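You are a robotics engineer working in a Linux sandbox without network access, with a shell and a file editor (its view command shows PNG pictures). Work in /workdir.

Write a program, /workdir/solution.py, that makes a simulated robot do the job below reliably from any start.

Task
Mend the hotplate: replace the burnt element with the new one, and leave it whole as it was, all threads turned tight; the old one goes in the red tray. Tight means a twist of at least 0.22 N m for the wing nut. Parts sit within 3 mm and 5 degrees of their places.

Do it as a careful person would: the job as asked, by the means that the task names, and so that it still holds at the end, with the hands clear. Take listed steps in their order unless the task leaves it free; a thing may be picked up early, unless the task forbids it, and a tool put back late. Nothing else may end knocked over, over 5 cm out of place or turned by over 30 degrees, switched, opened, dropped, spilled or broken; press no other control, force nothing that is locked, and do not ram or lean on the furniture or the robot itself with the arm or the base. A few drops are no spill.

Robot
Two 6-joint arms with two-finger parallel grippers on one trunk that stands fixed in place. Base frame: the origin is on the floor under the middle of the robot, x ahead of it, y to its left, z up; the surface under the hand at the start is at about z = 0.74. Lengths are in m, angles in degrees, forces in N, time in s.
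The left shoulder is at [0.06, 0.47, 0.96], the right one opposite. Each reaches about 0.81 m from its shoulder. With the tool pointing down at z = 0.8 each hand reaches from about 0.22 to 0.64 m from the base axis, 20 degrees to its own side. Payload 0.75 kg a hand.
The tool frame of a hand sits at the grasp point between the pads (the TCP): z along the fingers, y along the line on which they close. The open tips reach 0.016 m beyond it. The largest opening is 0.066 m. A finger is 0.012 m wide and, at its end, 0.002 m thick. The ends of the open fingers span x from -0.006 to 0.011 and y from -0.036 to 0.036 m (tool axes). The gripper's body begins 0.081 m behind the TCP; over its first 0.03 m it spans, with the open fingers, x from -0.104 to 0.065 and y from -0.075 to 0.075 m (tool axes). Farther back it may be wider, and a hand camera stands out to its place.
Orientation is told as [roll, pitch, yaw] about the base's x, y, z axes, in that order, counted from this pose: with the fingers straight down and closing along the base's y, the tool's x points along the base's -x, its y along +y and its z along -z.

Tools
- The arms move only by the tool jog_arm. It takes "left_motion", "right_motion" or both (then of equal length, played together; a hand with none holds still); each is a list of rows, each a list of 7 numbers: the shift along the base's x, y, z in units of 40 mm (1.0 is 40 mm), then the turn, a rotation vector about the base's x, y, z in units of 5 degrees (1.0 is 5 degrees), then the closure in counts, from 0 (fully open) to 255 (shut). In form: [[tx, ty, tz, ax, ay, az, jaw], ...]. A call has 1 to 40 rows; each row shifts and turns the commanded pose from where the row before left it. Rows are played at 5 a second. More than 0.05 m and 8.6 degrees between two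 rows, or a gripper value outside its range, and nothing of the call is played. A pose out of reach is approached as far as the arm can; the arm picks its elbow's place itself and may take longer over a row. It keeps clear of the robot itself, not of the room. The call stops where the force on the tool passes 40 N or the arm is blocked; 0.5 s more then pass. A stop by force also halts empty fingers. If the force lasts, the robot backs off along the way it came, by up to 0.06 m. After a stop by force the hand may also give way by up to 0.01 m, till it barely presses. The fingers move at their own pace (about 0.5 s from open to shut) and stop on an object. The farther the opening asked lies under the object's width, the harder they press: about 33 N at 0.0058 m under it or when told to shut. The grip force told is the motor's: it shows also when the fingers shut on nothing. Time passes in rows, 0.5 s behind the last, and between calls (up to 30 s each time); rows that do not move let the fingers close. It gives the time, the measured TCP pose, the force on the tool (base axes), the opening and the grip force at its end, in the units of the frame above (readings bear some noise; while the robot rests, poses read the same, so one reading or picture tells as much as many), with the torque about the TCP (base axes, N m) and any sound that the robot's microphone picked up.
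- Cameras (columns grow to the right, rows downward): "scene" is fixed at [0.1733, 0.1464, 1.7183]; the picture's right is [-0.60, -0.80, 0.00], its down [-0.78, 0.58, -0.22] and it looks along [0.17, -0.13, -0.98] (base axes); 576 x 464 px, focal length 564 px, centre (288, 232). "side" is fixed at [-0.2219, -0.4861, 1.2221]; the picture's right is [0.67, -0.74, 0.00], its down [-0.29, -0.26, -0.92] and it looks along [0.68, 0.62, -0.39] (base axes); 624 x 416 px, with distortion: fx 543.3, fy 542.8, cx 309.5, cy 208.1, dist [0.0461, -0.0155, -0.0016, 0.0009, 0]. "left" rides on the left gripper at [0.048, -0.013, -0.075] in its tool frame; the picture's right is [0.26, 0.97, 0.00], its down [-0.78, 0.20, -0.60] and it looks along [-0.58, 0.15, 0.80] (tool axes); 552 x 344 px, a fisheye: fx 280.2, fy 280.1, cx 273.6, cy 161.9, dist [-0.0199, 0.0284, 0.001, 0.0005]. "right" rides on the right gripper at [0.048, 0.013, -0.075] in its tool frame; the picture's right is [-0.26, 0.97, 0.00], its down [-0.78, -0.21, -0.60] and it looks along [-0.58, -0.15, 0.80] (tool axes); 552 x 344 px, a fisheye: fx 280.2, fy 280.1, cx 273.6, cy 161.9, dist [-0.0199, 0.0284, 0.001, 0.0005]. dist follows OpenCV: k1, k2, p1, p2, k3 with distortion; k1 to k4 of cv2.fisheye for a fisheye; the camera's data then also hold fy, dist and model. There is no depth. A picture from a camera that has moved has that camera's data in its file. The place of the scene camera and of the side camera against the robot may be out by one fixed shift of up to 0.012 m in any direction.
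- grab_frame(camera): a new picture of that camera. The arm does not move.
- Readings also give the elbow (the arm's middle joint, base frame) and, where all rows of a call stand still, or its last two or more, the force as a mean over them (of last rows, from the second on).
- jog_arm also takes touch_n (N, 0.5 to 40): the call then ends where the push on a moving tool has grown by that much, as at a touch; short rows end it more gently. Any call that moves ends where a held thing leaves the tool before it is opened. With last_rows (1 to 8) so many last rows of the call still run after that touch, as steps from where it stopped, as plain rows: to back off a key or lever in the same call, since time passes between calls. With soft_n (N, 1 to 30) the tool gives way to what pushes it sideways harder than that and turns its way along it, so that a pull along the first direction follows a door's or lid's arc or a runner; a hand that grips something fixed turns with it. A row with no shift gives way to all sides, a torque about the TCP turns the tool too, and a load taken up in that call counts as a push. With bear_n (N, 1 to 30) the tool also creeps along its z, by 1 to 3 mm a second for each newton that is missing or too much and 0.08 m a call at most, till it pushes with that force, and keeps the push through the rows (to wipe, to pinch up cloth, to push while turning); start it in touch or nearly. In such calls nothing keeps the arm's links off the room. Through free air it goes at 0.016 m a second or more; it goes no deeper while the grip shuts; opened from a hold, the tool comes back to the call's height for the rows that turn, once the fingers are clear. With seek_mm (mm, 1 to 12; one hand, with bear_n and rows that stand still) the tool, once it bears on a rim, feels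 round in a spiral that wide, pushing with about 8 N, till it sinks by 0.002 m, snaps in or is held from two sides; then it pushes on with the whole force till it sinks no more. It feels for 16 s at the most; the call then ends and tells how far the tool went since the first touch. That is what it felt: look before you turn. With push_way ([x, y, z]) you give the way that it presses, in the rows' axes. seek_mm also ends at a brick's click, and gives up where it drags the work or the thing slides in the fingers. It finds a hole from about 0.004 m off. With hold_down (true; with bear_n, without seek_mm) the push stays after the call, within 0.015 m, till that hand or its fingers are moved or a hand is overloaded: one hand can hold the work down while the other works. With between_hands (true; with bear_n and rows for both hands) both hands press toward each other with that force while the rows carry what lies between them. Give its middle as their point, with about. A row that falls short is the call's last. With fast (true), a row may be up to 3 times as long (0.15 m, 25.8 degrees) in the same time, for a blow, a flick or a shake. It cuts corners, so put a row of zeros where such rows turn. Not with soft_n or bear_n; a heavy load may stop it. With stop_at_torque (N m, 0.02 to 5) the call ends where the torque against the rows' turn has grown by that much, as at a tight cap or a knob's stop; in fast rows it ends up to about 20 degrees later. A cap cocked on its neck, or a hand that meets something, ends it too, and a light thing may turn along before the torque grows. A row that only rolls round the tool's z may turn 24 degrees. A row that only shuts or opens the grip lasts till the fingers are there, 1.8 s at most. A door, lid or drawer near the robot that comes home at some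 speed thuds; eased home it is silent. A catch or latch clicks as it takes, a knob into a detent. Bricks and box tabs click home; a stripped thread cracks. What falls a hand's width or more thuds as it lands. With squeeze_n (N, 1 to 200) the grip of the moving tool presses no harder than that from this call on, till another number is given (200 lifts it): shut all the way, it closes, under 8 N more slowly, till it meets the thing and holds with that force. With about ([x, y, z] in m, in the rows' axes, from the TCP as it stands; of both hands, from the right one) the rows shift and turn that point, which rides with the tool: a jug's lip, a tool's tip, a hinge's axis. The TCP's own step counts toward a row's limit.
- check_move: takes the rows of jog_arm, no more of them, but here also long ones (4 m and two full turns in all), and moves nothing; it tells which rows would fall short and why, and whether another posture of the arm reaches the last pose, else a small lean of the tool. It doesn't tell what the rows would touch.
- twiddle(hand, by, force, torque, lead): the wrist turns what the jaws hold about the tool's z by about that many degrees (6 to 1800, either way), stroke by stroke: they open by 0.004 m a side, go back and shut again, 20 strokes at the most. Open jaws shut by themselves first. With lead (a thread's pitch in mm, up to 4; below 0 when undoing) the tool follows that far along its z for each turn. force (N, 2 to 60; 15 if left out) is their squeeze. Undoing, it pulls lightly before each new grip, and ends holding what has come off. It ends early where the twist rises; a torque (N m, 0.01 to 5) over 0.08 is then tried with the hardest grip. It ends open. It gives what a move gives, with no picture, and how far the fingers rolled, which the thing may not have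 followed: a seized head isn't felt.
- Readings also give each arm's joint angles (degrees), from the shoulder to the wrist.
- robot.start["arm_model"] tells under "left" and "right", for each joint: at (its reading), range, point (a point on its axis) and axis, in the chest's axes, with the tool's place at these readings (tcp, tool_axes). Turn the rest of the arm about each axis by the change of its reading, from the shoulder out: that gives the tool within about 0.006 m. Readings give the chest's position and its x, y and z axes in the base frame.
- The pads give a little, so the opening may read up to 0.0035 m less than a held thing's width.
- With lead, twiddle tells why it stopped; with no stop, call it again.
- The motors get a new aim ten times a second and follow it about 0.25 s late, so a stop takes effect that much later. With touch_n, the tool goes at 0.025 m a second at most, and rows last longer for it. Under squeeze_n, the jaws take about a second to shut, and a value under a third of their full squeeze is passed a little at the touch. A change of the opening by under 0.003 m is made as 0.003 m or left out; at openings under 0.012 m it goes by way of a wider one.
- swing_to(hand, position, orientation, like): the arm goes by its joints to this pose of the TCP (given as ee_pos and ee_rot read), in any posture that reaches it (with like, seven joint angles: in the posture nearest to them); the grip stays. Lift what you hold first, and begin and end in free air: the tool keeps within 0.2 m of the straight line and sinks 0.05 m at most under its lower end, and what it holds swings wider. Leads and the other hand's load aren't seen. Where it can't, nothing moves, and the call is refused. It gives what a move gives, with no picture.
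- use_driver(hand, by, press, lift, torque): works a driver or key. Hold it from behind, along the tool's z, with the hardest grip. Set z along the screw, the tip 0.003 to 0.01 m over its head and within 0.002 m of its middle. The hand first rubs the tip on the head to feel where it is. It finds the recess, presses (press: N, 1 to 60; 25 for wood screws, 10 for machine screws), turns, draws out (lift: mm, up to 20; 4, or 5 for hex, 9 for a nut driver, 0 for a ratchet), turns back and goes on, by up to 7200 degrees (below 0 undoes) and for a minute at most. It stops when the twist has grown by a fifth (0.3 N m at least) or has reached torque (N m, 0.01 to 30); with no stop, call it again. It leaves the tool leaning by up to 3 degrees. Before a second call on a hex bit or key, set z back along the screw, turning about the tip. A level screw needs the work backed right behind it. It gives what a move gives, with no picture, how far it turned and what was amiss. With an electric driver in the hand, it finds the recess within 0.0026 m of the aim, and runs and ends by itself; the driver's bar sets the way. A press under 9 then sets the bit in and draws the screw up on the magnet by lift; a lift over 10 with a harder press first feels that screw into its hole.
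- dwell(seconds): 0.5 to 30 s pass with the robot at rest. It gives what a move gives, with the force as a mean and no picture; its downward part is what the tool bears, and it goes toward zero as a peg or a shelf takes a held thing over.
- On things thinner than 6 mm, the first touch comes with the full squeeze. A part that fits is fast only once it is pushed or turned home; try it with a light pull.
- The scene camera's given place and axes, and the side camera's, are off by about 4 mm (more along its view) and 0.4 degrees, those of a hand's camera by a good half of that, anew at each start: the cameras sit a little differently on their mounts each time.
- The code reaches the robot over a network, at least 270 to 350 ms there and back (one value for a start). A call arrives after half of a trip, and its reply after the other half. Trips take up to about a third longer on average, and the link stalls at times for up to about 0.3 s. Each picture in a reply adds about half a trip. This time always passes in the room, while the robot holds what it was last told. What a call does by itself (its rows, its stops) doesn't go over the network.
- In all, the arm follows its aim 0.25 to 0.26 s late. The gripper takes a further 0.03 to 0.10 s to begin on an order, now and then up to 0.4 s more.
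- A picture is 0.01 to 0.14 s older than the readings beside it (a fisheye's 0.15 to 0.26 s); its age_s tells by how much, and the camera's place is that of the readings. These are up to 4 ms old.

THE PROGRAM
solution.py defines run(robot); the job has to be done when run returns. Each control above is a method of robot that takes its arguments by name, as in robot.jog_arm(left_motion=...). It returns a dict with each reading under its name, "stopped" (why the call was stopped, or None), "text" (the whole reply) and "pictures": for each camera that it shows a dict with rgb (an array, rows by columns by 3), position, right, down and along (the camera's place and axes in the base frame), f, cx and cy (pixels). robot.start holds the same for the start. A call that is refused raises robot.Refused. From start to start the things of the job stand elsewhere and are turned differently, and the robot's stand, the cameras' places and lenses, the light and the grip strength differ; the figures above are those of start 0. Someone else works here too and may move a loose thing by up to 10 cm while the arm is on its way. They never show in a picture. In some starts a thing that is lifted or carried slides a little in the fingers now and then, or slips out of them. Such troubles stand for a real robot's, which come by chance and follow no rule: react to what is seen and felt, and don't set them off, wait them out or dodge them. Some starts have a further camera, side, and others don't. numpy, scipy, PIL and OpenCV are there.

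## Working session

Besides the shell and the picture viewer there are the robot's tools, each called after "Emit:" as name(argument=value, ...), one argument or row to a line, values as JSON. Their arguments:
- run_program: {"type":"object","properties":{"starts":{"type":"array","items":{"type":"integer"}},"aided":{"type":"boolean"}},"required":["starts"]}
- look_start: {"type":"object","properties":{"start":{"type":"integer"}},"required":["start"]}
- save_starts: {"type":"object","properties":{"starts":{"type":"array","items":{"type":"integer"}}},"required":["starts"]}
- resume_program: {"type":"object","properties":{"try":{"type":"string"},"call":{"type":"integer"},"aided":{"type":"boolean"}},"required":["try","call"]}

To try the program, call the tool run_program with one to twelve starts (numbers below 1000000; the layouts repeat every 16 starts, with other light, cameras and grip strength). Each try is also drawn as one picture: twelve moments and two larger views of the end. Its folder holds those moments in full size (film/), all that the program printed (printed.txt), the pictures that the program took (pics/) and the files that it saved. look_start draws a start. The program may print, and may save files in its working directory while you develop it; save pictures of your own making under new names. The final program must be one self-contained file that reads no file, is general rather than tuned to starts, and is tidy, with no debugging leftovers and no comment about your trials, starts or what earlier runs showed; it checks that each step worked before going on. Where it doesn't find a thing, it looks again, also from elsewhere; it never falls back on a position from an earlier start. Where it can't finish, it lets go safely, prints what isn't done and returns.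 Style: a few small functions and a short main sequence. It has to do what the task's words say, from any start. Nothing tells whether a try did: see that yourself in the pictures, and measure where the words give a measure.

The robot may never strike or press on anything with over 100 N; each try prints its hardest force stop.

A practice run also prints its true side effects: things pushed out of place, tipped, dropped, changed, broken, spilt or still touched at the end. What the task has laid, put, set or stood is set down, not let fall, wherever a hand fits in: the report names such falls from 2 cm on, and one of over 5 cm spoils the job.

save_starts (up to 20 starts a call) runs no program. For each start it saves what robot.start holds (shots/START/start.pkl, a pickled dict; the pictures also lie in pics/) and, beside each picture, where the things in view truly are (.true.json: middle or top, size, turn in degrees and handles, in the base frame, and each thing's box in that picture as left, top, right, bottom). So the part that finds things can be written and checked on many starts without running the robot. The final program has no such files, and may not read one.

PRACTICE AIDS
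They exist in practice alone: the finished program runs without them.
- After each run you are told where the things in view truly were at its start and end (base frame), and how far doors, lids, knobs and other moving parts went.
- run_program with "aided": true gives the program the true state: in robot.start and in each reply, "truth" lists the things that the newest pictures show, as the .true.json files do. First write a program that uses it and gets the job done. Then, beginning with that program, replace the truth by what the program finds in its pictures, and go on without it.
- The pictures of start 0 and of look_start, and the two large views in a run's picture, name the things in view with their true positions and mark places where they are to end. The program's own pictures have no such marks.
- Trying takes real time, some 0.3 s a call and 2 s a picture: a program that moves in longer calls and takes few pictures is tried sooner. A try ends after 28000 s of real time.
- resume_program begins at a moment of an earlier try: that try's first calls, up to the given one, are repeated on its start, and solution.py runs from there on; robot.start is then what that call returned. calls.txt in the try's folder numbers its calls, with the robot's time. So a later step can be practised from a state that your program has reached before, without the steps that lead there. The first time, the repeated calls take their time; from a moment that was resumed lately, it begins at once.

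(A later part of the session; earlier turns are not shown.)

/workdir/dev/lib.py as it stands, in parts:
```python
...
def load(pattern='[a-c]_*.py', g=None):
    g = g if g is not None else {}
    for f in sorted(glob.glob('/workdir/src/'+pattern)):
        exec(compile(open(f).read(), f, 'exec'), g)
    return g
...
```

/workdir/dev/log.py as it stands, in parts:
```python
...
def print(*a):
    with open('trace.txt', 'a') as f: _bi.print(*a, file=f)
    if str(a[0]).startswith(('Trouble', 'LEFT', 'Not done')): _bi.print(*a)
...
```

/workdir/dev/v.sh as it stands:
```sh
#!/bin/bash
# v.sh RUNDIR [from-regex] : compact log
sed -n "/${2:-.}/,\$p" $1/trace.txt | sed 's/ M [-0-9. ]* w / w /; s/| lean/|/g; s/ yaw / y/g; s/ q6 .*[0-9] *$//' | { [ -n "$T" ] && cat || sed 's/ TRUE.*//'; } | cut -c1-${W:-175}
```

```bash
cd /workdir
W=170 dev/v.sh runs/018_start2 "== take_out" | sed -n '1,48p'
```

```text
== take_out burnt element  real 603s cpu 15s
  plan burnt element left w21 cost 27.0 from (-102.5 0.0 56.0 | -0.0 0.0 y-90.0) to (-147.5 -249.4 38.1 | 0.0 4.8 y-0.1) last False 0.3s
  plan burnt element left w37 cost 10.4 from (-103.1 0.0 50.0 | -4.0 0.0 y-0.0) to (-95.1 359.2 32.1 | -0.4 -0.7 y-120.1) last True 0.0s
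[576.4 #312] left go miss 0.4 -0.7 -4.4 0.7 1.0 -0.0 (-80.8 37.6 180.1 | -1.0 0.7 y-40.1) F -4.6 4.8 -3.6 w 65.9
     #313 loc left hotplate 0.90/324/n1 d 0.4 -0.3 -0.6 -0.1 -0.1 -0.0
     #313 find burnt element True 0.86/133/n1 d 0.4 0.2 -0.5 -0.1 -0.0 0.5 at (0.4 0.2 -0.5 | -0.0 0.1 y0.5) on hotplate
  plan burnt element left w37 cost 10.4 from (-102.8 -0.6 49.4 | -4.0 0.0 y0.5) to (-95.1 359.2 32.1 | -0.4 -0.7 y-120.1) last True 0.0s
[581.7 #315] left go miss -2.4 -0.2 -2.6 0.0 0.2 -0.0 (-103.2 -0.4 91.9 | -4.3 0.1 y0.5) F 1.6 -0.9 4.1 w 55.1
     #316 loc left hotplate 0.91/299/n1 d -0.3 1.1 0.2 0.1 0.1 -0.1
     #316 find burnt element True 0.88/115/n1 d -0.0 -0.2 -0.4 0.1 0.0 -0.4 at (0.3 -0.0 -1.0 | 0.0 -0.0 y0.1) on hotplate
[584.6 #317] left go miss -0.2 0.9 -2.2 -0.1 0.2 -0.2 (-103.0 -1.1 57.3 | -4.2 -0.2 y0.3) F 1.2 -0.2 3.8 w 55.1
     #318 loc left hotplate 0.91/302/n1 d -0.2 0.1 0.3 0.0 -0.0 0.0
     #318 find burnt element True 0.76/108/n1 d -0.4 -0.1 0.4 0.1 0.2 -0.1 at (-0.0 -0.1 -0.6 | 0.2 -0.2 y-0.0) on hotplate
[589.6 #321] settled 3 miss -0.2 -0.6 0.2 -0.4 -0.0 -0.3 (-102.9 0.4 49.5 | -3.8 -0.6 y0.2) F -0.3 -1.1 -1.7 w 55.1
[591.6 #322] gripped (-102.8 0.1 49.4 | -3.9 -0.5 y0.2) F 3.4 -2.3 0.3 w 37.4
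[603.1 #330] forced 8 left -0.4 (-103.3 0.7 62.3 | -3.4 -0.8 y0.3) F -1.1 0.8 -9.2 w 37.4
[604.8 #331] left go miss 1.7 -0.9 3.0 -0.3 -0.4 -0.2 (-105.0 1.6 74.2 | -3.0 -1.1 y0.5) F -1.7 2.1 -8.8 w 37.4
     #332 loc left hotplate 0.92/294/n1 d 0.0 -0.2 -0.2 -0.0 -0.0 0.0
     #332 held burnt element True 0.85/594/n1 off 0.2 -0.1 0.4 0.6 0.2 0.3 at (-3.1 2.2 21.6 | 1.1 -0.4 y0.2)
[609.9 #333] left go miss 2.8 2.2 -2.8 -0.1 1.1 -0.3 (-98.1 356.8 106.7 | -1.9 -0.3 y-119.5) F -6.3 -4.8 -0.7 w 37.4
[612.1 #334] left go miss -1.7 0.1 -1.6 0.1 0.5 0.3 (-93.5 358.9 58.1 | -1.3 -0.2 y-120.1) F 1.0 1.1 3.4 w 37.4
     #335 held burnt element True 0.79/595/n1 off 0.2 -0.1 0.3 0.5 0.2 0.3 at (-144.1 274.7 -1.0 | -2.9 -4.0 y-120.4)
[614.6 #336] left go miss -1.2 -0.1 -2.2 -0.0 0.5 0.3 (-94.0 359.1 41.7 | -1.2 -0.2 y-120.1) F 2.1 0.1 4.0 w 37.4
     #337 held burnt element True 0.81/594/n1 off 0.3 -0.1 0.2 0.6 0.3 0.3 at (-144.7 274.7 -17.4 | -2.9 -4.1 y-120.4)
[616.6 #338] settled 1 miss -0.4 1.2 -1.2 0.6 0.4 0.9 (-94.9 357.7 38.6 | -1.1 0.4 y-120.7) F -4.8 -2.5 2.3 w 37.4
[622.4 #342] forced 4 left 3.8 (-94.2 359.0 31.2 | -1.1 -0.0 y-120.2) F -4.2 -3.3 15.3 w 37.4
[628.1 #345] left go miss 1.1 0.7 3.2 0.4 -0.2 0.2 (-94.7 358.3 63.0 | -1.2 0.2 y-120.3) F -0.4 -0.8 -8.0 w 55.1
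     #346 find burnt element True 0.79/772/n1 d -1.0 1.2 -1.8 0.6 0.0 -0.3 at (-145.6 275.1 -28.1 | -2.4 -4.7 y-120.5) on None
== checkpoint 4 at call 346
== put_in new element  real 660s cpu 17s
  plan new element left w37 cost 0.7 from (-101.1 -232.2 36.3 | 0.2 0.1 y16.4) to (-102.5 0.0 50.0 | -0.0 0.0 y-0.0) last True 0.0s
[636.0 #348] left go miss 0.4 -1.0 0.8 0.0 0.1 0.2 (-62.9 -166.9 161.0 | -0.1 0.0 y-58.3) F -6.8 11.4 -1.1 w 65.9
     #349 loc left hotplate 0.99/133/n1 d 0.8 -0.5 0.2 -0.2 -0.0 -0.2
     #349 find new element True 0.89/735/n1 d -1.1 -1.9 -1.7 0.2 -0.1 0.2 at (-4.0 -205.1 -15.7 | 0.0 -0.1 y16.6) on None
  plan new element left w37 cost 0.7 from (-102.3 -234.5 34.3 | 0.0 -0.1 y16.6) to (-102.5 0.0 50.0 | -0.0 0.0 y-0.0) last True 0.0s
[642.1 #351] left go miss 0.3 0.3 2.1 0.1 -0.2 0.2 (-102.6 -234.8 72.2 | 0.2 -0.0 y16.4) F -4.8 11.6 1.8 w 55.1
     #352 loc left tray 0.30/60/n2 d 0.0 0.0 0.0 -0.0 -0.0 -0.0
     #352 find new element True 0.91/774/n1 d 0.5 0.2 0.8 -0.5 -0.1 -0.1 at (-3.5 -204.9 -14.8 | -0.1 0.4 y16.5) on None
[645.1 #353] left go miss 0.6 2.2 0.5 0.2 0.1 0.1 (-102.5 -235.7 40.8 | -0.1 0.6 y16.4) F 1.3 -2.3 3.9 w 55.1
     #354 loc left tray 0.31/52/n2 d 0.0 0.0 0.0 0.0 -0.0 0.0
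     #354 find new element True 0.84/754/n1 d -0.3 -0.0 0.2 0.1 0.1 -0.1 at (-3.8 -204.9 -14.6 | 0.0 0.4 y16.4) on None
[659.7 #363] settled 9 miss 0.1 -0.0 -1.1 -0.2 -0.3 0.2 (-102.2 -233.5 36.7 | 0.3 0.1 y16.2) F -2.0 2.3 1.7 w 55.1
[661.7 #364] gripped (-102.0 -233.6 36.7 | 0.3 0.1 y16.3) F -5.3 9.4 2.1 w 37.4
[664.1 #365] left go miss 1.1 -2.2 4.8 -0.6 -0.6 0.0 (-103.1 -231.4 46.9 | 0.9 -0.4 y16.3) F 1.7 -3.8 -6.0 w 37.4
     #366 loc left tray 0.18/56/n2 d 0.0 0.0 0.0 -0.0 -0.0 -0.0
     #366 held new element True 0.89/604/n1 off 0.3 0.0 1.2 0.4 -0.3 0.1 at (-5.4 -202.8 -5.1 | 0.5 -0.1 y16.2)
[668.1 #367] left go miss 1.6 -0.8 3.0 -0.3 -0.3 -0.2 (-103.8 0.7 95.0 | 0.6 -0.6 y0.3) F 5.3 -7.5 -4.0 w 37.4
[669.7 #368] left go miss 0.9 -1.2 1.2 0.2 -0.1 0.0 (-103.1 1.1 86.6 | 0.4 -0.1 y0.1) F 1.8 -0.7 3.2 w 37.4
```

```bash
cd /workdir && grep -n "right wing nut" runs/018_start2/trace.txt | sed -n '14,28p' | sed 's/| lean/|/g; s/ yaw / y/g' | cut -c1-270
```

```text
168:     #213 find right wing nut True 0.92/130/n1 d 0.0 0.0 -0.0 0.0 0.0 -0.7 at (-0.0 -68.0 49.3 | 0.0 0.0 y-43.6) on hotplate TRUE [([0.386, 0.381, 0.763], 75.0, 0), ([0.39, 0.162, 0.813], -134.0, 0)]
173:     #219 find right wing nut True 0.92/130/n1 d 0.0 0.0 0.0 0.0 0.0 -0.9 at (-0.0 -68.0 49.9 | 0.0 0.0 y136.3) on hotplate TRUE [([0.386, 0.381, 0.763], 75.0, 0), ([0.39, 0.162, 0.813], 46.0, 0)]
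178:     #224 find right wing nut True 0.87/130/n1 d 0.0 0.0 -0.0 0.0 0.0 -0.5 at (-0.0 -68.0 50.5 | 0.0 0.0 y-43.3) on hotplate TRUE [([0.386, 0.381, 0.763], 75.0, 0), ([0.39, 0.162, 0.814], -133.0, 0)]
183:     #230 find right wing nut True 0.90/130/n1 d 0.0 0.0 -0.0 0.0 0.0 -0.3 at (-0.0 -68.0 50.7 | 0.0 0.0 y136.9) on hotplate TRUE [([0.386, 0.381, 0.763], 75.0, 0), ([0.389, 0.162, 0.814], 47.0, 0)]
187:  plan right wing nut left w37 cost 1.9 from (-0.0 -68.0 72.7 | -0.0 0.0 y-42.8) to (-66.5 151.0 22.0 | -0.0 0.0 y-0.1) last True 0.4s
190:     #238 find right wing nut True 0.93/131/n1 d 0.0 0.0 -0.1 0.0 0.0 -0.3 at (-0.0 -68.0 50.6 | 0.0 0.0 y-43.1) on hotplate TRUE [([0.386, 0.381, 0.763], 75.0, 0), ([0.389, 0.162, 0.814], -133.0, 0)]
193:     #240 find right wing nut True 0.95/129/n1 d 0.0 0.0 0.0 0.0 0.0 -0.2 at (-0.0 -68.0 50.6 | 0.0 0.0 y-43.3) on hotplate TRUE [([0.386, 0.381, 0.763], 75.0, 0), ([0.389, 0.162, 0.814], -133.0, 0)]
199:     #255 held right wing nut True 0.81/130/n1 off 0.7 0.1 0.2 0.2 1.0 0.1 at (-1.1 -67.3 77.8 | 0.5 -0.6 y-43.7) TRUE [([0.386, 0.381, 0.763], 75.0, 0), ([0.389, 0.163, 0.841], -134.0, 0)]
203:     #258 held right wing nut True 0.73/130/n1 off 0.6 0.1 0.5 0.5 1.1 0.0 at (-64.6 151.8 26.8 | -0.7 0.3 y-0.3) TRUE [([0.386, 0.381, 0.763], 75.0, 0), ([0.326, 0.382, 0.791], -90.0, 2)]
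206:     #260 held right wing nut True 0.74/130/n1 off 0.6 0.2 0.6 0.8 1.6 0.2 at (-64.7 149.9 9.8 | -0.0 0.6 y-0.5) TRUE [([0.386, 0.381, 0.763], 75.0, 0), ([0.326, 0.38, 0.774], -90.0, 1)]
211:     #270 find right wing nut True 0.86/127/n1 d 3.0 0.2 -1.4 -0.7 1.0 0.5 at (-63.5 151.2 -1.4 | 1.0 0.7 y0.4) on None TRUE [([0.386, 0.381, 0.763], 75.0, 0), ([0.326, 0.381, 0.763], -90.0, 0)]
323:     #419 find right wing nut True 0.62/110/n10 d -38.9 -111.5 9.6 0.7 -0.1 -13.5 at (-103.1 39.5 8.2 | 1.0 -0.2 y-12.9) on None TRUE [([0.386, 0.381, 0.763], 75.0, 0), ([0.344, 0.395, 0.759], -160.0, 111)]
526:== screw_on right wing nut  real 1305s cpu 45s
528:Trouble: no hand can bring the right wing nut to its place.
535:     #704 find right wing nut True 0.72/109/n1 d -1.6 -5.2 5.0 -23.9 16.1 1.3 at (-105.2 34.3 13.2 | 16.3 22.8 y-14.5) on None TRUE [([0.391, 0.298, 0.806], 25.0, 0), ([0.342, 0.396, 0.76], -155.0, 90)]
```

```bash
cd /workdir && T=1 W=230 dev/v.sh runs/018_start2 "== discard" | sed -n '1,42p' | grep -v "go miss\|settled" | sed 's/TRUE.*\(, ([^(]*\)$/T \1/'
```

```text
== discard burnt element  real 749s cpu 20s
  plan burnt element left w37 cost 7.4 from (-95.6 359.5 31.1 | -0.4 -1.2 y59.5) to (-96.7 -257.0 32.1 | -0.4 0.7 y-60.1) last False 0.4s
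     #402 find burnt element True 0.80/774/n1 d 1.5 0.6 0.8 0.4 0.9 0.3 at (-144.1 275.7 -27.3 | -1.5 -5.1 y-120.3) on None TRUE [([0.262, 0.526, 0.764], 149.0, 5)]
  plan burnt element left w37 cost 7.4 from (-93.7 360.0 31.8 | 0.5 -1.7 y59.8) to (-96.7 -257.0 32.1 | -0.4 0.7 y-60.1) last False 0.4s
     #405 find burnt element True 0.77/194/n1 d -0.5 -1.0 1.0 -1.7 -1.0 -1.0 at (-144.6 274.7 -26.3 | -2.6 -3.4 y-121.1) on None TRUE [([0.262, 0.526, 0.764], 149.0, 5)]
     #407 find burnt element True 0.67/202/n12 d 0.4 0.3 -2.0 1.4 -0.5 0.3 at (-144.2 275.0 -28.3 | -3.0 -4.8 y-120.9) on None TRUE [([0.262, 0.526, 0.764], 149.0, 5)]
[737.2 #410] gripped (-94.6 358.5 31.5 | -1.1 -1.4 y59.2) F 4.0 1.5 6.4 w 37.4
     #412 held burnt element True 0.75/212/n1 off 0.1 -0.1 0.4 0.5 -0.1 0.2 at (-146.4 273.6 -14.4 | -3.0 -4.1 y-121.0) TRUE [([0.26, 0.525, 0.778], 149.0, 4)]
Trouble: the burnt element slipped out of the fingers.
     #419 find hotplate True 0.89/585/n1 d -0.2 0.1 0.0 0.0 0.0 -0.2 at (401.9 233.4 752.0 | 0.0 0.0 y0.2) on None TRUE [([0.37, 0.23, 0.783], -90.0, 0)]
     #419 find tray True 0.87/452/n1 d -4.0 0.1 0.0 0.0 0.0 -0.1 at (-22.0 -364.9 0.0 | 0.0 0.0 y0.1) on None TRUE [([0.37, -0.137, 0.767], -90.0, 0)]
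     #419 find board True 0.93/310/n1 d -1.2 -0.3 0.0 0.0 0.0 0.2 at (2.1 0.4 0.0 | 0.0 0.0 y0.3) on None TRUE [([0.35, 0.23, 0.754], -90.0, 0)]
     #419 find burnt element True 0.83/824/n5 d 51.6 68.6 -67.8 -0.7 0.3 -9.8 at (-142.5 148.5 -21.6 | -4.8 0.8 y176.5) on None TRUE [([0.275, 0.377, 0.764], 86.0, 5)]
     #419 find cover True 0.97/352/n1 d 3.7 3.0 1.6 0.1 -0.2 -0.1 at (-3.5 293.7 -37.8 | 0.2 -0.3 y0.4) on None TRUE [([0.385, 0.518, 0.769], -90.0, 0)]
     #419 find left wing nut True 0.99/138/n1 d 3.9 3.0 0.7 1.5 3.1 0.9 at (-2.4 155.2 1.2 | 3.2 -1.9 y166.8) on None T , ([0.344, 0.395, 0.759], -160.0, 111)]
     #419 find right wing nut True 0.62/110/n10 d -38.9 -111.5 9.6 0.7 -0.1 -13.5 at (-103.1 39.5 8.2 | 1.0 -0.2 y-12.9) on None T , ([0.344, 0.395, 0.759], -160.0, 111)]
  plan burnt element left w37 cost 7.3 from (-44.2 142.9 37.0 | -0.8 0.5 y-3.5) to (-95.7 -238.3 32.1 | -0.4 0.7 y-59.7) last False 0.3s
     #422 loc left hotplate 0.91/337/n1 d 0.1 -0.5 0.0 -0.1 -0.1 -0.1
     #422 loc left hotplate 0.91/340/n1 d -0.1 0.0 -0.0 -0.0 -0.0 -0.0
     #424 loc left hotplate 0.99/196/n1 d -0.2 0.4 0.1 0.1 0.0 -0.1
     #424 find burnt element True 0.76/733/n1 d -1.0 0.2 -6.6 0.9 -0.2 0.1 at (-143.6 148.7 -28.2 | -5.0 -0.2 y176.6) on None TRUE [([0.275, 0.377, 0.764], 86.0, 5)]
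  plan burnt element left w37 cost 7.3 from (-45.4 142.4 30.6 | -1.0 -0.4 y-3.4) to (-95.7 -238.3 32.1 | -0.4 0.7 y-59.7) last False 0.4s
     #427 loc left hotplate 0.88/73/n1 d 0.3 0.2 0.2 -0.1 -0.1 0.2
     #427 find burnt element True 0.50/202/n12 d -1.0 -0.2 1.2 0.6 1.2 0.3 at (-144.5 148.5 -26.9 | -3.8 -0.8 y176.8) on None TRUE [([0.275, 0.377, 0.764], 86.0, 5)]
     #429 loc left hotplate 0.83/63/n1 d 0.3 0.4 0.1 -0.0 -0.1 0.1
     #429 find burnt element True 0.57/208/n12 d 1.3 0.2 -2.1 -0.5 -1.9 -0.3 at (-143.3 148.8 -29.0 | -5.7 -0.3 y176.5) on None TRUE [([0.275, 0.377, 0.764], 86.0, 5)]
[787.1 #435] gripped (-45.6 142.0 31.2 | -1.9 -0.4 y-3.6) F 0.0 0.1 2.9 w 37.4
     #437 loc left hotplate 0.67/24/n2 d 0.0 0.0 0.0 0.0 -0.0 -0.0
```

```bash
cd /workdir && python3 -c "
from PIL import Image
im=Image.open('runs/018_start2/film.png'); print(im.size)
"; ls runs/018_start2/film runs/018_start2/pics | head -70 | tr '\n' ' '
```

```text
(1280, 1000)
runs/018_start2/film: 00_0s.png 01_42s.png 02_91s.png 03_152s.png 04_240s.png 05_371s.png 06_597s.png 07_737s.png 08_885s.png 09_1089s.png 10_1264s.png 11_1271s.png  runs/018_start2/pics: 000_left.json 000_left.png 000_right.json 000_right.png 000_scene.json 000_scene.png 000_side.json 000_side.png 012_scene.json 012_scene.png 016_left.json 016_left.png 018_left.json 018_left.png 022_left.json 022_left.png 025_left.json 025_left.png 035_left.json 035_left.png 046_left.json 046_left.png 055_left.json 055_left.png 066_left.json 066_left.png 072_left.json 072_left.png 080_left.json 080_left.png 087_left.json 087_left.png 097_left.json 097_left.png 106_left.json 106_left.png 114_left.json 114_left.png 121_left.json 121_left.png 128_left.json 128_left.png 137_left.json 137_left.png 139_left.json 139_left.png 150_left.json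 150_left.png 153_left.json 153_left.png 156_left.json 156_left.png 167_left.json 167_left.png 170_left.json 
```

View /workdir/runs/018_start2/film.png

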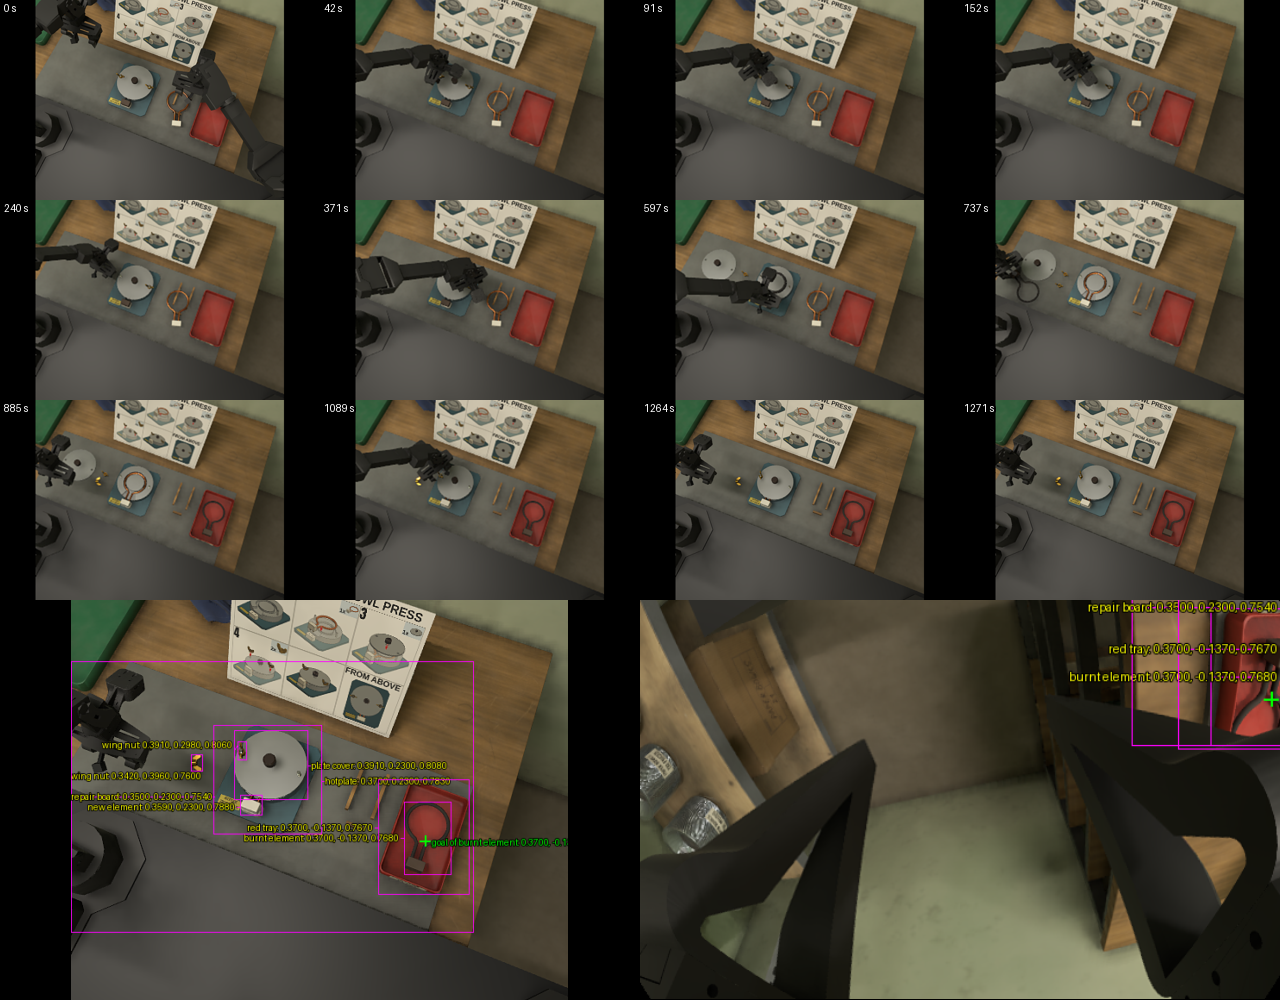

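```bash
cd /workdir && sed -n 410,420p runs/018_start2/calls.txt | cut -c1-200; python3 - <<'E'
import pickle
log,st,_=pickle.load(open('runs/018_start2/log.pkl','rb'))
for i in (412,413,414):
    n,kw,r=log[i]; print(i+1,n,len(kw.get('left_motion',[])),r['t'],r['left_ee_pos'],r['left_grip_width'],r['stopped'],[l for l in r['text'].split('\n') if not l.startswith(('left_','right_','chest','t:','right joints'))])
E
```

```text
410 737.2 s jog_arm
411 739.2 s jog_arm
412 739.6 s grab_frame
413 743.6 s jog_arm
414 745.6 s jog_arm
415 747.8 s jog_arm
416 749.3 s jog_arm
417 750.3 s swing_to
418 752.8 s jog_arm
419 753.1 s grab_frame
420 758.4 s jog_arm
413 jog_arm 25 743.6 [0.2945, 0.3193, 0.8592] 0.0 stopped in row 12 (left hand): the held thing left the tool; the commanded pose is now the measured one ["left joints allow a turn about the tool's z of: [210.0, -130.0]", 'stopped in row 12 (left hand): the held thing left the tool; the commanded pose is now the measured one']
414 jog_arm 5 745.6 [0.2947, 0.3194, 0.8593] 0.0514 None ["left joints allow a turn about the tool's z of: [210.0, -130.0]"]
415 jog_arm 7 747.8 [0.2961, 0.3184, 0.892] 0.0514 None ["left joints allow a turn about the tool's z of: [210.0, -130.0]"]
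```

```bash
cd /workdir && for s in 9 10 12; do echo "== $s"; W=165 dev/v.sh runs/018_start$s | grep -B3 "^Trouble" | grep -v "^--" | grep -v " loc left hotplate 0.[6-9]"; done
```

```text
== 9
[216.9 #109] settled 2 miss 0.6 -0.2 -0.9 0.0 -0.1 0.1 (-0.6 68.2 73.9 | 0.1 0.0 y-41.6) F -10.3 9.9 0.8 w 54.8
[218.9 #110] gripped (-0.2 68.2 74.0 | 0.1 0.0 y-41.6) F -4.6 3.2 4.4 w 37.0
[220.8 #111] forced 1 left 11.1 (-0.4 68.2 74.4 | 0.2 -0.1 y-41.7) F -2.3 2.5 -15.2 w 37.0
Trouble: the left wing nut does not come off.
[388.9 #204] gripped (-1.3 -67.7 62.9 | -2.2 1.8 y-164.3) F -0.6 -0.4 -4.0 w 14.9
     #207 find right wing nut True 0.88/123/n1 d 0.0 0.0 0.0 0.0 0.0 -0.1 at (0.0 -68.0 44.0 | 0.0 0.0 y-51.0) on hotplate
Trouble: the left hand does not get to its place.
[489.8 #256] stroke (0.1 -67.2 66.4 | -1.7 2.2 y38.6) F 9.5 -10.6 -0.9 w 14.9
     #258 find right wing nut True 0.87/129/n1 d 0.0 0.0 -0.0 0.0 0.0 -2.1 at (0.0 -68.0 45.6 | 0.0 0.0 y-52.9) on hotplate
Trouble: the left hand does not get to its place.
[700.4 #363] left go miss 0.7 0.9 -0.9 0.2 0.1 0.0 (-1.3 -68.1 79.4 | -2.5 3.4 y-52.3) F -2.3 2.2 2.3 w 54.8
     #364 find right wing nut True 0.84/129/n1 d 0.0 0.0 0.0 0.0 0.0 -0.1 at (0.0 -68.0 50.6 | 0.0 0.0 y127.6) on hotplate
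Trouble: the left hand does not get to its place.
     #539 find new element True 0.92/774/n1 d -0.2 -1.2 1.3 0.4 0.2 -0.1 at (31.5 -222.0 -13.9 | 0.1 -0.0 y-0.2) on None
[1022.5 #540] right go miss -0.6 -1.5 -1.0 -0.1 0.3 -0.2 (-70.4 -220.3 43.3 | -0.2 -0.2 y0.0) F 0.7 1.5 2.4 w 55.1
     #541 loc right tray 0.34/260/n2 d 0.0 0.0 0.0 0.0 -0.0 0.0
Trouble: the tray is not where it was.
[1863.7 #988] stroke (0.2 -67.5 61.3 | -1.7 1.9 y-140.3) F -3.6 4.0 3.1 w 14.9
     #990 find right wing nut True 0.83/121/n1 d 0.0 0.0 0.0 0.0 0.0 2.1 at (0.0 -68.0 42.7 | 0.0 0.0 y-48.7) on hotplate
Trouble: the left hand does not get to its place.
== 10
[1460.1 #795] stroke (-0.6 -67.0 71.4 | -3.8 4.7 y-139.4) F 10.5 -11.7 7.1 w 14.7
     #797 find right wing nut True 0.85/130/n1 d 0.0 0.0 -0.0 0.0 0.0 3.7 at (0.0 -68.0 49.6 | 0.0 0.0 y-46.5) on hotplate
Trouble: the left hand does not get to its place.
== 12
[802.0 #434] left go miss 0.5 0.2 -2.0 0.1 -0.3 0.3 (13.9 -117.8 39.4 | 0.7 11.1 y-94.6) F -13.9 13.3 2.1 w 55.1
     #435 find new element True 0.69/745/n10 d -0.4 -0.1 0.0 0.1 0.4 -0.1 at (6.2 -224.9 -12.8 | 0.2 3.0 y-94.4) on None
Trouble: the left hand does not get to its place.
[1450.3 #792] stroke (-1.5 -70.2 67.6 | -0.5 -0.7 y-128.9) F -4.2 2.7 7.1 w 14.9
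     #794 find right wing nut True 0.89/130/n1 d 0.0 0.0 0.1 0.0 0.0 1.6 at (0.0 -68.0 47.0 | 0.0 0.0 y-37.7) on hotplate
Trouble: the left hand does not get to its place.
```

```bash
cd /workdir && cat dev/joints.py | head -30; python3 - <<'E'
import pickle, numpy as np
np.set_printoptions(precision=2,suppress=True,linewidth=200)
for s,a,b in ((9,206,216),(12,434,446),(12,793,805)):
    log,st,_=pickle.load(open(f'runs/018_start{s}/log.pkl','rb'))
    print('start',s)
    for i in range(a,b):
        n,kw,r=log[i]
        if n=='grab_frame': print(i+1,'pic'); continue
        m=np.array(kw.get('left_motion',[[0]*7]))
        print(i+1,n,len(m),(m[:,:6].sum(0)*([40]*3+[5]*3)),r['left_ee_pos'],r['left_ee_rot'],r['left_contact_force'],r['stopped'],[l[:110] for l in r['text'].split('\n') if 'reach' in l or 'short' in l])
        if 'reach' in r['text']: break
print(st['arm_model']['left']['range'])
E
```

```text
import sys,pickle; sys.path.insert(0,'/workdir/dev')
from lib import *
import numpy as np
g=load('*.py'); exec(open('/workdir/dev/log.py').read(),g); del g['print']; globals().update(g)
run,a,b=sys.argv[1],int(sys.argv[2]),int(sys.argv[3]); ck=sys.argv[4] if len(sys.argv)>4 else None
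log,st,_=pickle.load(open(f'{run}/log.pkl','rb')); base=0
s0=pickle.load(open(f'/workdir/shots/{int(run.split("start")[1])%16}/start.pkl','rb'))
cmd={s:None for s in('left','right')}; arms={s:Arm(s0,s) for s in cmd}
if ck:
    class R: pass
    r=R(); bench,_=restore(r,ck); base=r.base; cmd={h.side:h.command for h in bench.hands}
prev=None
for n,(name,kw,r) in enumerate(log,base+1):
    if name=='swing_to': side=kw['hand']; cmd[side]=pose(kw['position'],Rotation.from_euler('xyz',kw['orientation'],degrees=True).as_rotvec(degrees=True))@DOWN
    elif name=='jog_arm':
        side='left' if 'left_motion' in kw else 'right'
        if cmd[side] is None: continue
        for row in kw[side+'_motion']: cmd[side]=nudged(cmd[side],np.array(row[:6])*ROW)
    else: continue
    rd=told_pose(r,side)
    if a<=n<=b:
        qc,qm=arms[side].solve(cmd[side]),arms[side].solve(rd)
        print(n,side[0],'pos',f1(rd[:3,3]*1000),'| dq',f2(qm-prev) if prev is not None else '','| lag',f2(qc-qm),'| F',f1(r[side+'_contact_force']))
        prev=qm
    if r['stopped']: cmd[side]=rd
start 9
207 pic
208 jog_arm 5 [  0.     0.     0.     5.74 -11.69 -89.17] [0.441, 0.0075, 0.8286] [5.5, -1.9, -139.0] [1.1, -0.8, -0.3] None []
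209 jog_arm 6 [ -3.5    4.1  -24.4    1.15   1.92   0.34] [0.4395, 0.0083, 0.8228] [5.3, -2.4, -139.5] [3.0, -4.5, 3.5] None []
210 jog_arm 3 [-2.6   0.2  -2.9   0.5   0.23 -0.1 ] [0.4375, 0.01, 0.8178] [4.6, -2.4, -139.6] [4.2, -5.1, 3.7] None []
211 jog_arm 5 [ 3.8  -5.2  17.3  -1.55 -1.3  -0.12] [0.4384, 0.0068, 0.8238] [5.2, -2.5, -139.7] [-2.5, 3.4, -0.2] None []
212 jog_arm 5 [ -2.8    6.7  -18.3    1.76   1.61   0.25] [0.437, 0.0085, 0.8167] [4.5, -2.5, -139.6] [-1.2, -0.2, 1.8] None []
213 jog_arm 6 [ 4.8  -4.8  27.3  -2.09 -1.75  0.13] [0.4362, 0.0097, 0.8169] [4.1, -2.4, -139.5] [5.9, -6.9, -3.3] None []
214 jog_arm 5 [ -1.6    3.   -21.7    1.58   1.22   0.13] [0.4369, 0.0092, 0.8165] [4.4, -2.6, -139.4] [-11.6, 13.3, 0.1] None []
215 jog_arm 6 [ 4.5  -5.6  26.7  -2.34 -1.71  0.08] [0.4398, 0.0077, 0.8214] [5.3, -2.6, -139.3] [13.7, -16.5, -2.6] None []
216 jog_arm 5 [ -5.7    3.6  -18.1    1.47   1.22  -0.18] [0.4386, 0.0088, 0.8202] [4.9, -2.6, -139.3] [9.3, -9.7, 1.3] None []
start 12
435 pic
436 jog_arm 3 [-0.6  -1.1  -5.6   0.09  0.56 -0.5 ] [0.5038, 0.0574, 0.7837] [2.1, -9.2, -97.1] [-11.5, 8.5, 1.8] None []
437 jog_arm 3 [ 0.7   1.6  -1.4  -0.02  0.32  0.12] [0.5038, 0.0573, 0.7836] [2.1, -9.3, -97.4] [-6.6, 5.4, 3.1] None []
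438 jog_arm 3 [ 0.2   0.1  -1.2  -0.06  0.06 -0.27] [0.5042, 0.0574, 0.783] [2.1, -9.3, -97.4] [-5.6, 4.8, 2.8] None []
439 jog_arm 3 [-1.    1.4  -2.6   0.25  0.29 -0.  ] [0.5021, 0.0592, 0.7772] [1.4, -9.0, -97.4] [-18.1, 15.0, 1.9] None []
440 jog_arm 7 [ 7.5  -6.4  30.7  -2.05 -2.2  -0.11] [0.5056, 0.0571, 0.7833] [2.0, -9.5, -97.6] [8.1, -7.0, -4.2] None []
441 jog_arm 3 [-3.6  1.4 -3.1  0.5  0.7 -0.3] [0.5033, 0.0583, 0.7825] [1.5, -9.4, -97.6] [17.0, -14.9, -2.8] None []
442 jog_arm 6 [ -2.9    3.7  -24.1    1.12   1.59   0.05] [0.5022, 0.0585, 0.781] [1.3, -9.5, -97.6] [-19.2, 13.8, 1.9] None []
443 jog_arm 3 [ 0.2  -1.6  -1.    0.5  -0.79  0.96] [0.5063, 0.0577, 0.7809] [2.4, -9.2, -96.8] [1.3, 0.5, 1.8] None []
444 jog_arm 6 [ 1.8  -3.2  24.3  -1.26 -1.23 -0.26] [0.5033, 0.0584, 0.7793] [1.9, -8.8, -96.8] [4.0, -2.4, -4.5] None []
445 jog_arm 3 [ 3.6  -0.3   4.9  -0.32 -0.44  0.26] [0.5048, 0.0568, 0.7855] [2.0, -9.0, -96.9] [-4.9, 4.3, -5.3] None []
446 jog_arm 5 [0. 0. 0. 0. 0. 0.] [0.5051, 0.0565, 0.7868] [2.1, -9.1, -97.0] [-2.8, 2.4, -4.5] None []
start 12
794 pic
795 jog_arm 5 [ 0.    0.    0.   -6.09 -3.02 91.35] [0.4909, 0.1075, 0.8183] [-0.4, -3.9, 49.5] [-10.1, 9.1, 0.2] None []
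796 jog_arm 5 [ 4.4  -2.9  21.6  -2.34 -1.2   0.61] [0.4923, 0.1072, 0.8196] [-0.7, -3.2, 50.5] [-2.0, 1.5, -4.1] None []
797 jog_arm 4 [ -3.1    3.6  -13.1    1.23   1.12  -0.09] [0.4938, 0.109, 0.8194] [-0.7, -3.1, 50.6] [6.2, -5.6, -0.6] None []
798 jog_arm 3 [-2.4  -2.1  -0.7  -0.    0.13 -0.46] [0.4937, 0.1091, 0.8194] [-0.7, -3.1, 50.6] [2.8, -2.2, -1.0] None []
799 jog_arm 3 [-1.2  -0.8  -0.2   0.03  0.03 -0.14] [0.4935, 0.1087, 0.819] [-0.6, -3.1, 50.4] [3.2, -3.2, -1.9] None []
800 jog_arm 4 [ 0.6  -1.9  11.2  -0.59 -0.69 -0.26] [0.4909, 0.1073, 0.8194] [-0.3, -3.1, 50.0] [4.1, -3.9, -3.4] None []
801 jog_arm 4 [ 1.2   2.2  -8.2   0.53  0.62  0.15] [0.4904, 0.1069, 0.8202] [-0.3, -2.9, 49.9] [-6.3, 4.7, -2.0] None []
802 jog_arm 4 [ -1.4    2.3  -11.6    0.62   1.01   0.04] [0.4908, 0.1068, 0.8201] [-0.4, -3.0, 49.9] [4.6, -4.3, 2.6] None []
803 jog_arm 4 [ 2.2   0.   10.3  -0.58 -0.82  0.12] [0.4903, 0.1087, 0.819] [0.0, -3.0, 49.9] [-3.6, 1.5, -2.8] None []
804 jog_arm 4 [ -0.8    1.3  -10.8    0.68   0.79  -0.05] [0.4916, 0.1089, 0.8188] [-0.3, -3.0, 50.0] [-11.5, 9.1, 1.5] None []
805 jog_arm 4 [ 1.8  -4.   11.8  -0.99 -1.15 -0.2 ] [0.4941, 0.1065, 0.8216] [-1.0, -3.0, 50.0] [10.9, -9.0, 0.3] None []
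[[-175.0, 175.0], [-104.0, 70.0], [0.0, 0.0], [2.0, 178.0], [-175.0, 175.0], [-105.0, 126.0], [-175.0, 175.0]]
```

```bash
cd /workdir && python3 dev/joints.py runs/018_start9 205 218 | cut -c1-150; echo; python3 dev/joints.py runs/018_start12 434 445 | cut -c1-150;  echo; python3 dev/joints.py runs/018_start12 793 805 | cut -c1-150; for s in 2 3 4 6 7 8 9 10 11 12 13 14; do echo -n "$s: "; grep -o "settled [0-9]*" runs/018_start$s/trace.txt | awk '{n++; t+=$2; if($2>=10)m++} END{print n, t/n, m+0}'; done
```

```text
205 l pos 438.4 9.4 817.5 | dq  | lag 0.01 -2.62 -0.94 0.08 0.49 0.23 | F 6.8 -7.2 -0.4
206 l pos 438.0 9.0 821.8 | dq 0.02 -0.19 -0.46 0.13 0.69 -89.46 | lag 0.04 -2.33 -0.68 -0.18 -0.04 -0.23 | F -0.3 0.6 -2.9
208 l pos 441.0 7.5 828.6 | dq 0.02 -0.12 -1.05 -0.44 0.54 -89.27 | lag 0.05 -2.39 0.73 0.19 -0.88 -1.03 | F 1.1 -0.8 -0.3
209 l pos 439.5 8.3 822.8 | dq -0.13 0.05 1.03 0.59 -0.86 -0.77 | lag -0.05 -0.52 0.53 0.35 -0.65 -0.30 | F 3.0 -4.5 3.5
210 l pos 437.5 10.0 817.8 | dq 0.04 0.26 0.43 0.01 0.02 -0.09 | lag 0.14 -0.60 0.28 0.18 -0.51 -0.04 | F 4.2 -5.1 3.7
211 l pos 438.4 6.8 823.8 | dq 0.10 -0.03 -1.06 0.09 0.49 0.03 | lag 0.08 -1.71 0.38 0.09 -0.91 -0.15 | F -2.5 3.4 -0.2
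212 l pos 437.0 8.5 816.7 | dq -0.00 0.51 0.34 -0.00 -0.15 0.06 | lag -0.16 -0.77 0.58 0.19 -0.36 -0.20 | F -1.2 -0.2 1.8
213 l pos 436.2 9.7 816.9 | dq 0.02 -0.04 0.02 -0.11 0.42 0.14 | lag -0.24 -3.10 0.11 0.31 -0.68 -0.26 | F 5.9 -6.9 -3.3
214 l pos 436.9 9.2 816.5 | dq -0.09 -0.05 0.19 0.21 -0.44 -0.03 | lag -0.18 -0.70 -0.63 -0.01 -0.05 -0.10 | F -11.6 13.3 0.1
215 l pos 439.8 7.7 821.4 | dq -0.12 -0.34 -0.23 -0.01 -0.33 0.01 | lag -0.11 -2.65 -0.84 0.20 0.12 -0.12 | F 13.7 -16.5 -2.6
216 l pos 438.6 8.8 820.2 | dq 0.02 -0.01 0.23 0.00 0.18 0.01 | lag 0.07 -1.74 0.49 0.19 -0.62 -0.14 | F 9.3 -9.7 1.3
217 l pos 435.8 10.2 814.8 | dq 0.12 -0.04 1.11 0.00 -0.57 0.07 | lag -0.02 -0.43 -0.49 0.19 0.06 -0.21 | F 3.3 -3.1 2.6
218 l pos 439.0 5.8 824.2 | dq 0.01 -0.03 -1.69 0.07 0.62 0.18 | lag -0.24 -2.74 0.36 0.13 -0.88 -0.30 | F -5.9 6.9 -4.0

434 l pos 503.8 59.0 789.4 | dq  | lag 0.13 -0.64 -0.27 -0.25 -0.74 0.45 | F -13.9 13.3 2.1
436 l pos 503.8 57.4 783.7 | dq 0.04 1.00 -0.86 0.23 -0.00 -0.25 | lag 0.08 -0.48 -0.63 -0.11 -0.13 0.17 | F -11.5 8.5 1.8
437 l pos 503.8 57.3 783.6 | dq -0.03 0.01 0.01 0.13 -0.03 -0.37 | lag -0.12 -0.30 -0.74 -0.00 0.07 0.40 | F -6.6 5.4 3.1
438 l pos 504.2 57.4 783.0 | dq -0.03 0.13 -0.15 0.00 0.02 -0.03 | lag -0.14 -0.26 -0.71 0.13 0.03 0.07 | F -5.6 4.8 2.8
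439 l pos 502.1 59.2 777.2 | dq -0.05 0.43 0.23 0.15 0.10 -0.19 | lag -0.14 -0.61 -0.63 -0.02 -0.07 0.21 | F -18.1 15.0 1.9
440 l pos 505.6 57.1 783.3 | dq -0.10 -0.02 -1.10 0.11 0.38 -0.19 | lag -0.08 -2.90 -0.61 0.01 -0.04 0.26 | F 8.1 -7.0 -4.2
441 l pos 503.3 58.3 782.5 | dq -0.01 -0.25 0.63 0.20 0.10 -0.13 | lag 0.01 -2.70 -0.65 -0.09 0.20 0.19 | F 17.0 -14.9 -2.8
442 l pos 502.2 58.5 781.0 | dq -0.01 -0.06 0.43 0.22 -0.24 -0.13 | lag -0.13 -0.19 -1.40 -0.09 0.27 0.16 | F -19.2 13.8 1.9
443 l pos 506.3 57.7 780.9 | dq 0.12 0.24 -0.47 -1.01 -0.67 1.29 | lag 0.20 -0.42 -0.80 -0.20 0.33 0.48 | F 1.3 0.5 1.8
444 l pos 503.3 58.4 779.3 | dq 0.16 -0.06 0.39 -0.08 0.30 0.13 | lag 0.10 -2.99 -0.53 0.05 0.27 0.13 | F 4.0 -2.4 -4.5
445 l pos 504.8 56.8 785.5 | dq -0.02 0.01 -1.22 0.09 1.02 -0.01 | lag -0.06 -2.95 -0.28 -0.12 -0.38 0.28 | F -4.9 4.3 -5.3

793 l pos 491.4 106.6 817.9 | dq  | lag -0.14 -0.58 -0.91 -0.03 0.49 0.27 | F 6.2 -6.4 2.3
795 l pos 490.9 107.5 818.3 | dq -0.04 -0.10 0.11 0.00 0.20 91.32 | lag -0.11 -0.56 -0.85 -0.03 0.13 0.55 | F -10.1 9.1 0.2
796 l pos 492.3 107.2 819.6 | dq -0.31 -0.01 -0.27 0.71 -0.01 0.48 | lag -0.20 -2.78 -0.50 0.25 -0.15 0.06 | F -2.0 1.5 -4.1
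797 l pos 493.8 109.0 819.4 | dq -0.27 0.00 0.03 0.11 -0.05 -0.20 | lag 0.07 -1.70 -0.09 -0.04 0.02 0.20 | F 6.2 -5.6 -0.6
798 l pos 493.7 109.1 819.4 | dq -0.00 -0.04 0.07 -0.00 -0.04 0.00 | lag 0.35 -1.67 -0.02 0.06 0.01 0.00 | F 2.8 -2.2 -1.0
799 l pos 493.5 108.7 819.0 | dq 0.04 0.14 -0.20 0.01 0.15 -0.16 | lag 0.45 -1.87 0.32 0.05 -0.19 0.17 | F 3.2 -3.2 -1.9
800 l pos 490.9 107.3 819.4 | dq 0.28 -0.05 0.02 0.01 0.33 -0.13 | lag 0.28 -2.93 0.26 0.04 -0.28 0.13 | F 4.1 -3.9 -3.4
801 l pos 490.4 106.9 820.2 | dq -0.01 -0.10 0.03 0.21 0.06 -0.17 | lag 0.03 -1.69 -0.36 -0.15 -0.07 0.17 | F -6.3 4.7 -2.0
802 l pos 490.8 106.8 820.1 | dq 0.02 0.02 -0.01 -0.11 -0.10 0.05 | lag -0.14 -0.53 -0.37 0.17 0.04 -0.04 | F 4.6 -4.3 2.6
803 l pos 490.3 108.7 819.0 | dq -0.11 0.02 0.18 0.01 0.19 -0.11 | lag -0.13 -1.72 -0.30 0.05 -0.23 0.11 | F -3.6 1.5 -2.8
804 l pos 491.6 108.9 818.8 | dq -0.10 -0.03 0.10 -0.01 -0.37 0.01 | lag -0.08 -0.38 -0.82 0.07 0.28 0.00 | F -11.5 9.1 1.5
805 l pos 494.1 106.5 821.6 | dq 0.02 0.07 -0.69 -0.01 -0.08 -0.01 | lag 0.09 -1.60 -0.21 0.07 0.06 0.01 | F 10.9 -9.0 0.3
2: 59 2.67797 1
3: 72 3.09722 4
4: 73 3.19178 3
6: 76 3.36842 4
7: 72 2.19444 1
8: 70 3.75714 3
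9: 78 3.19231 6
10: 75 3.62667 4
11: 80 3.2 7
12: 72 3.06944 3
13: 70 2.94286 3
14: 74 2.17568 0
```

```bash
cd /workdir && W=165 dev/v.sh runs/018_start14 | grep -B4 -A0 "^Trouble"; echo; T=1 W=230 dev/v.sh runs/018_start6 | grep -B13 -A6 "^Trouble" | grep -v " loc left hotplate 0.[6-9]\|find tray\|find board\|go miss"
```

```text
     #94 find left wing nut True 0.91/129/n1 d 0.0 0.0 0.1 0.0 0.0 -0.3 at (0.0 68.0 50.8 | 0.0 0.0 y-26.0) on hotplate
[196.0 #96] settled 2 miss -0.4 -0.4 -0.1 -0.2 -0.3 0.1 (0.4 68.4 72.9 | 0.3 -0.2 y-26.1) F -7.8 4.9 1.2 w 54.8
[198.1 #97] gripped (0.4 67.7 72.8 | 0.2 -0.1 y-26.1) F -6.8 4.0 3.0 w 37.0
[201.4 #99] forced 2 left 11.2 (0.2 67.6 73.1 | 0.4 -0.2 y-26.3) F 1.3 -1.6 -16.6 w 37.0
Trouble: the left wing nut does not come off.

     #480 held new element True 0.86/596/n1 off -1.4 0.0 -0.5 0.0 0.0 -0.3 at (1.2 2.8 36.5 | -0.3 0.2 y0.9) TRUE [([0.409, 0.133, 0.826], -89.0, 0)]
     #482 held new element True 0.86/591/n1 off -1.4 0.1 -1.0 -0.0 0.3 -0.2 at (1.1 0.7 18.8 | 0.2 0.0 y0.4) TRUE [([0.409, 0.131, 0.808], -90.0, 0)]
[897.3 #486] settled 4 miss -0.2 0.0 0.7 0.0 -0.4 -0.3 (-103.7 -0.1 63.2 | 0.1 0.1 y0.1) F 5.1 -7.4 -6.1 w 37.4
[904.9 #491] forced 5 left -1.6 (-103.2 -0.0 55.8 | 0.6 -0.2 y0.2) F -0.4 1.6 2.9 w 37.4
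[922.8 #503] forced 12 left -0.1 (-102.9 -0.6 45.9 | -0.5 0.2 y-0.1) F -5.0 5.5 31.4 w 37.4
     #507 find new element True 0.59/579/n10 d -4.1 -0.1 3.7 0.2 1.3 1.1 at (-4.0 -0.2 3.7 | 1.3 -0.1 y1.1) on None TRUE [([0.409, 0.13, 0.788], -90.0, 0)]
Trouble: the new element does not sit right.
     #511 find hotplate True 0.93/598/n1 d -0.3 0.3 0.0 0.0 0.0 -0.2 at (442.1 129.2 752.0 | 0.0 0.0 y-0.5) on None TRUE [([0.42, 0.13, 0.783], -90.0, 0)]
     #511 find burnt element True 0.93/816/n1 d 1.6 -1.5 1.9 0.9 -0.7 0.4 at (12.4 -366.6 -20.0 | 4.5 -0.7 y0.4) on None TRUE [([0.42, -0.236, 0.768], -90.0, 5)]
```

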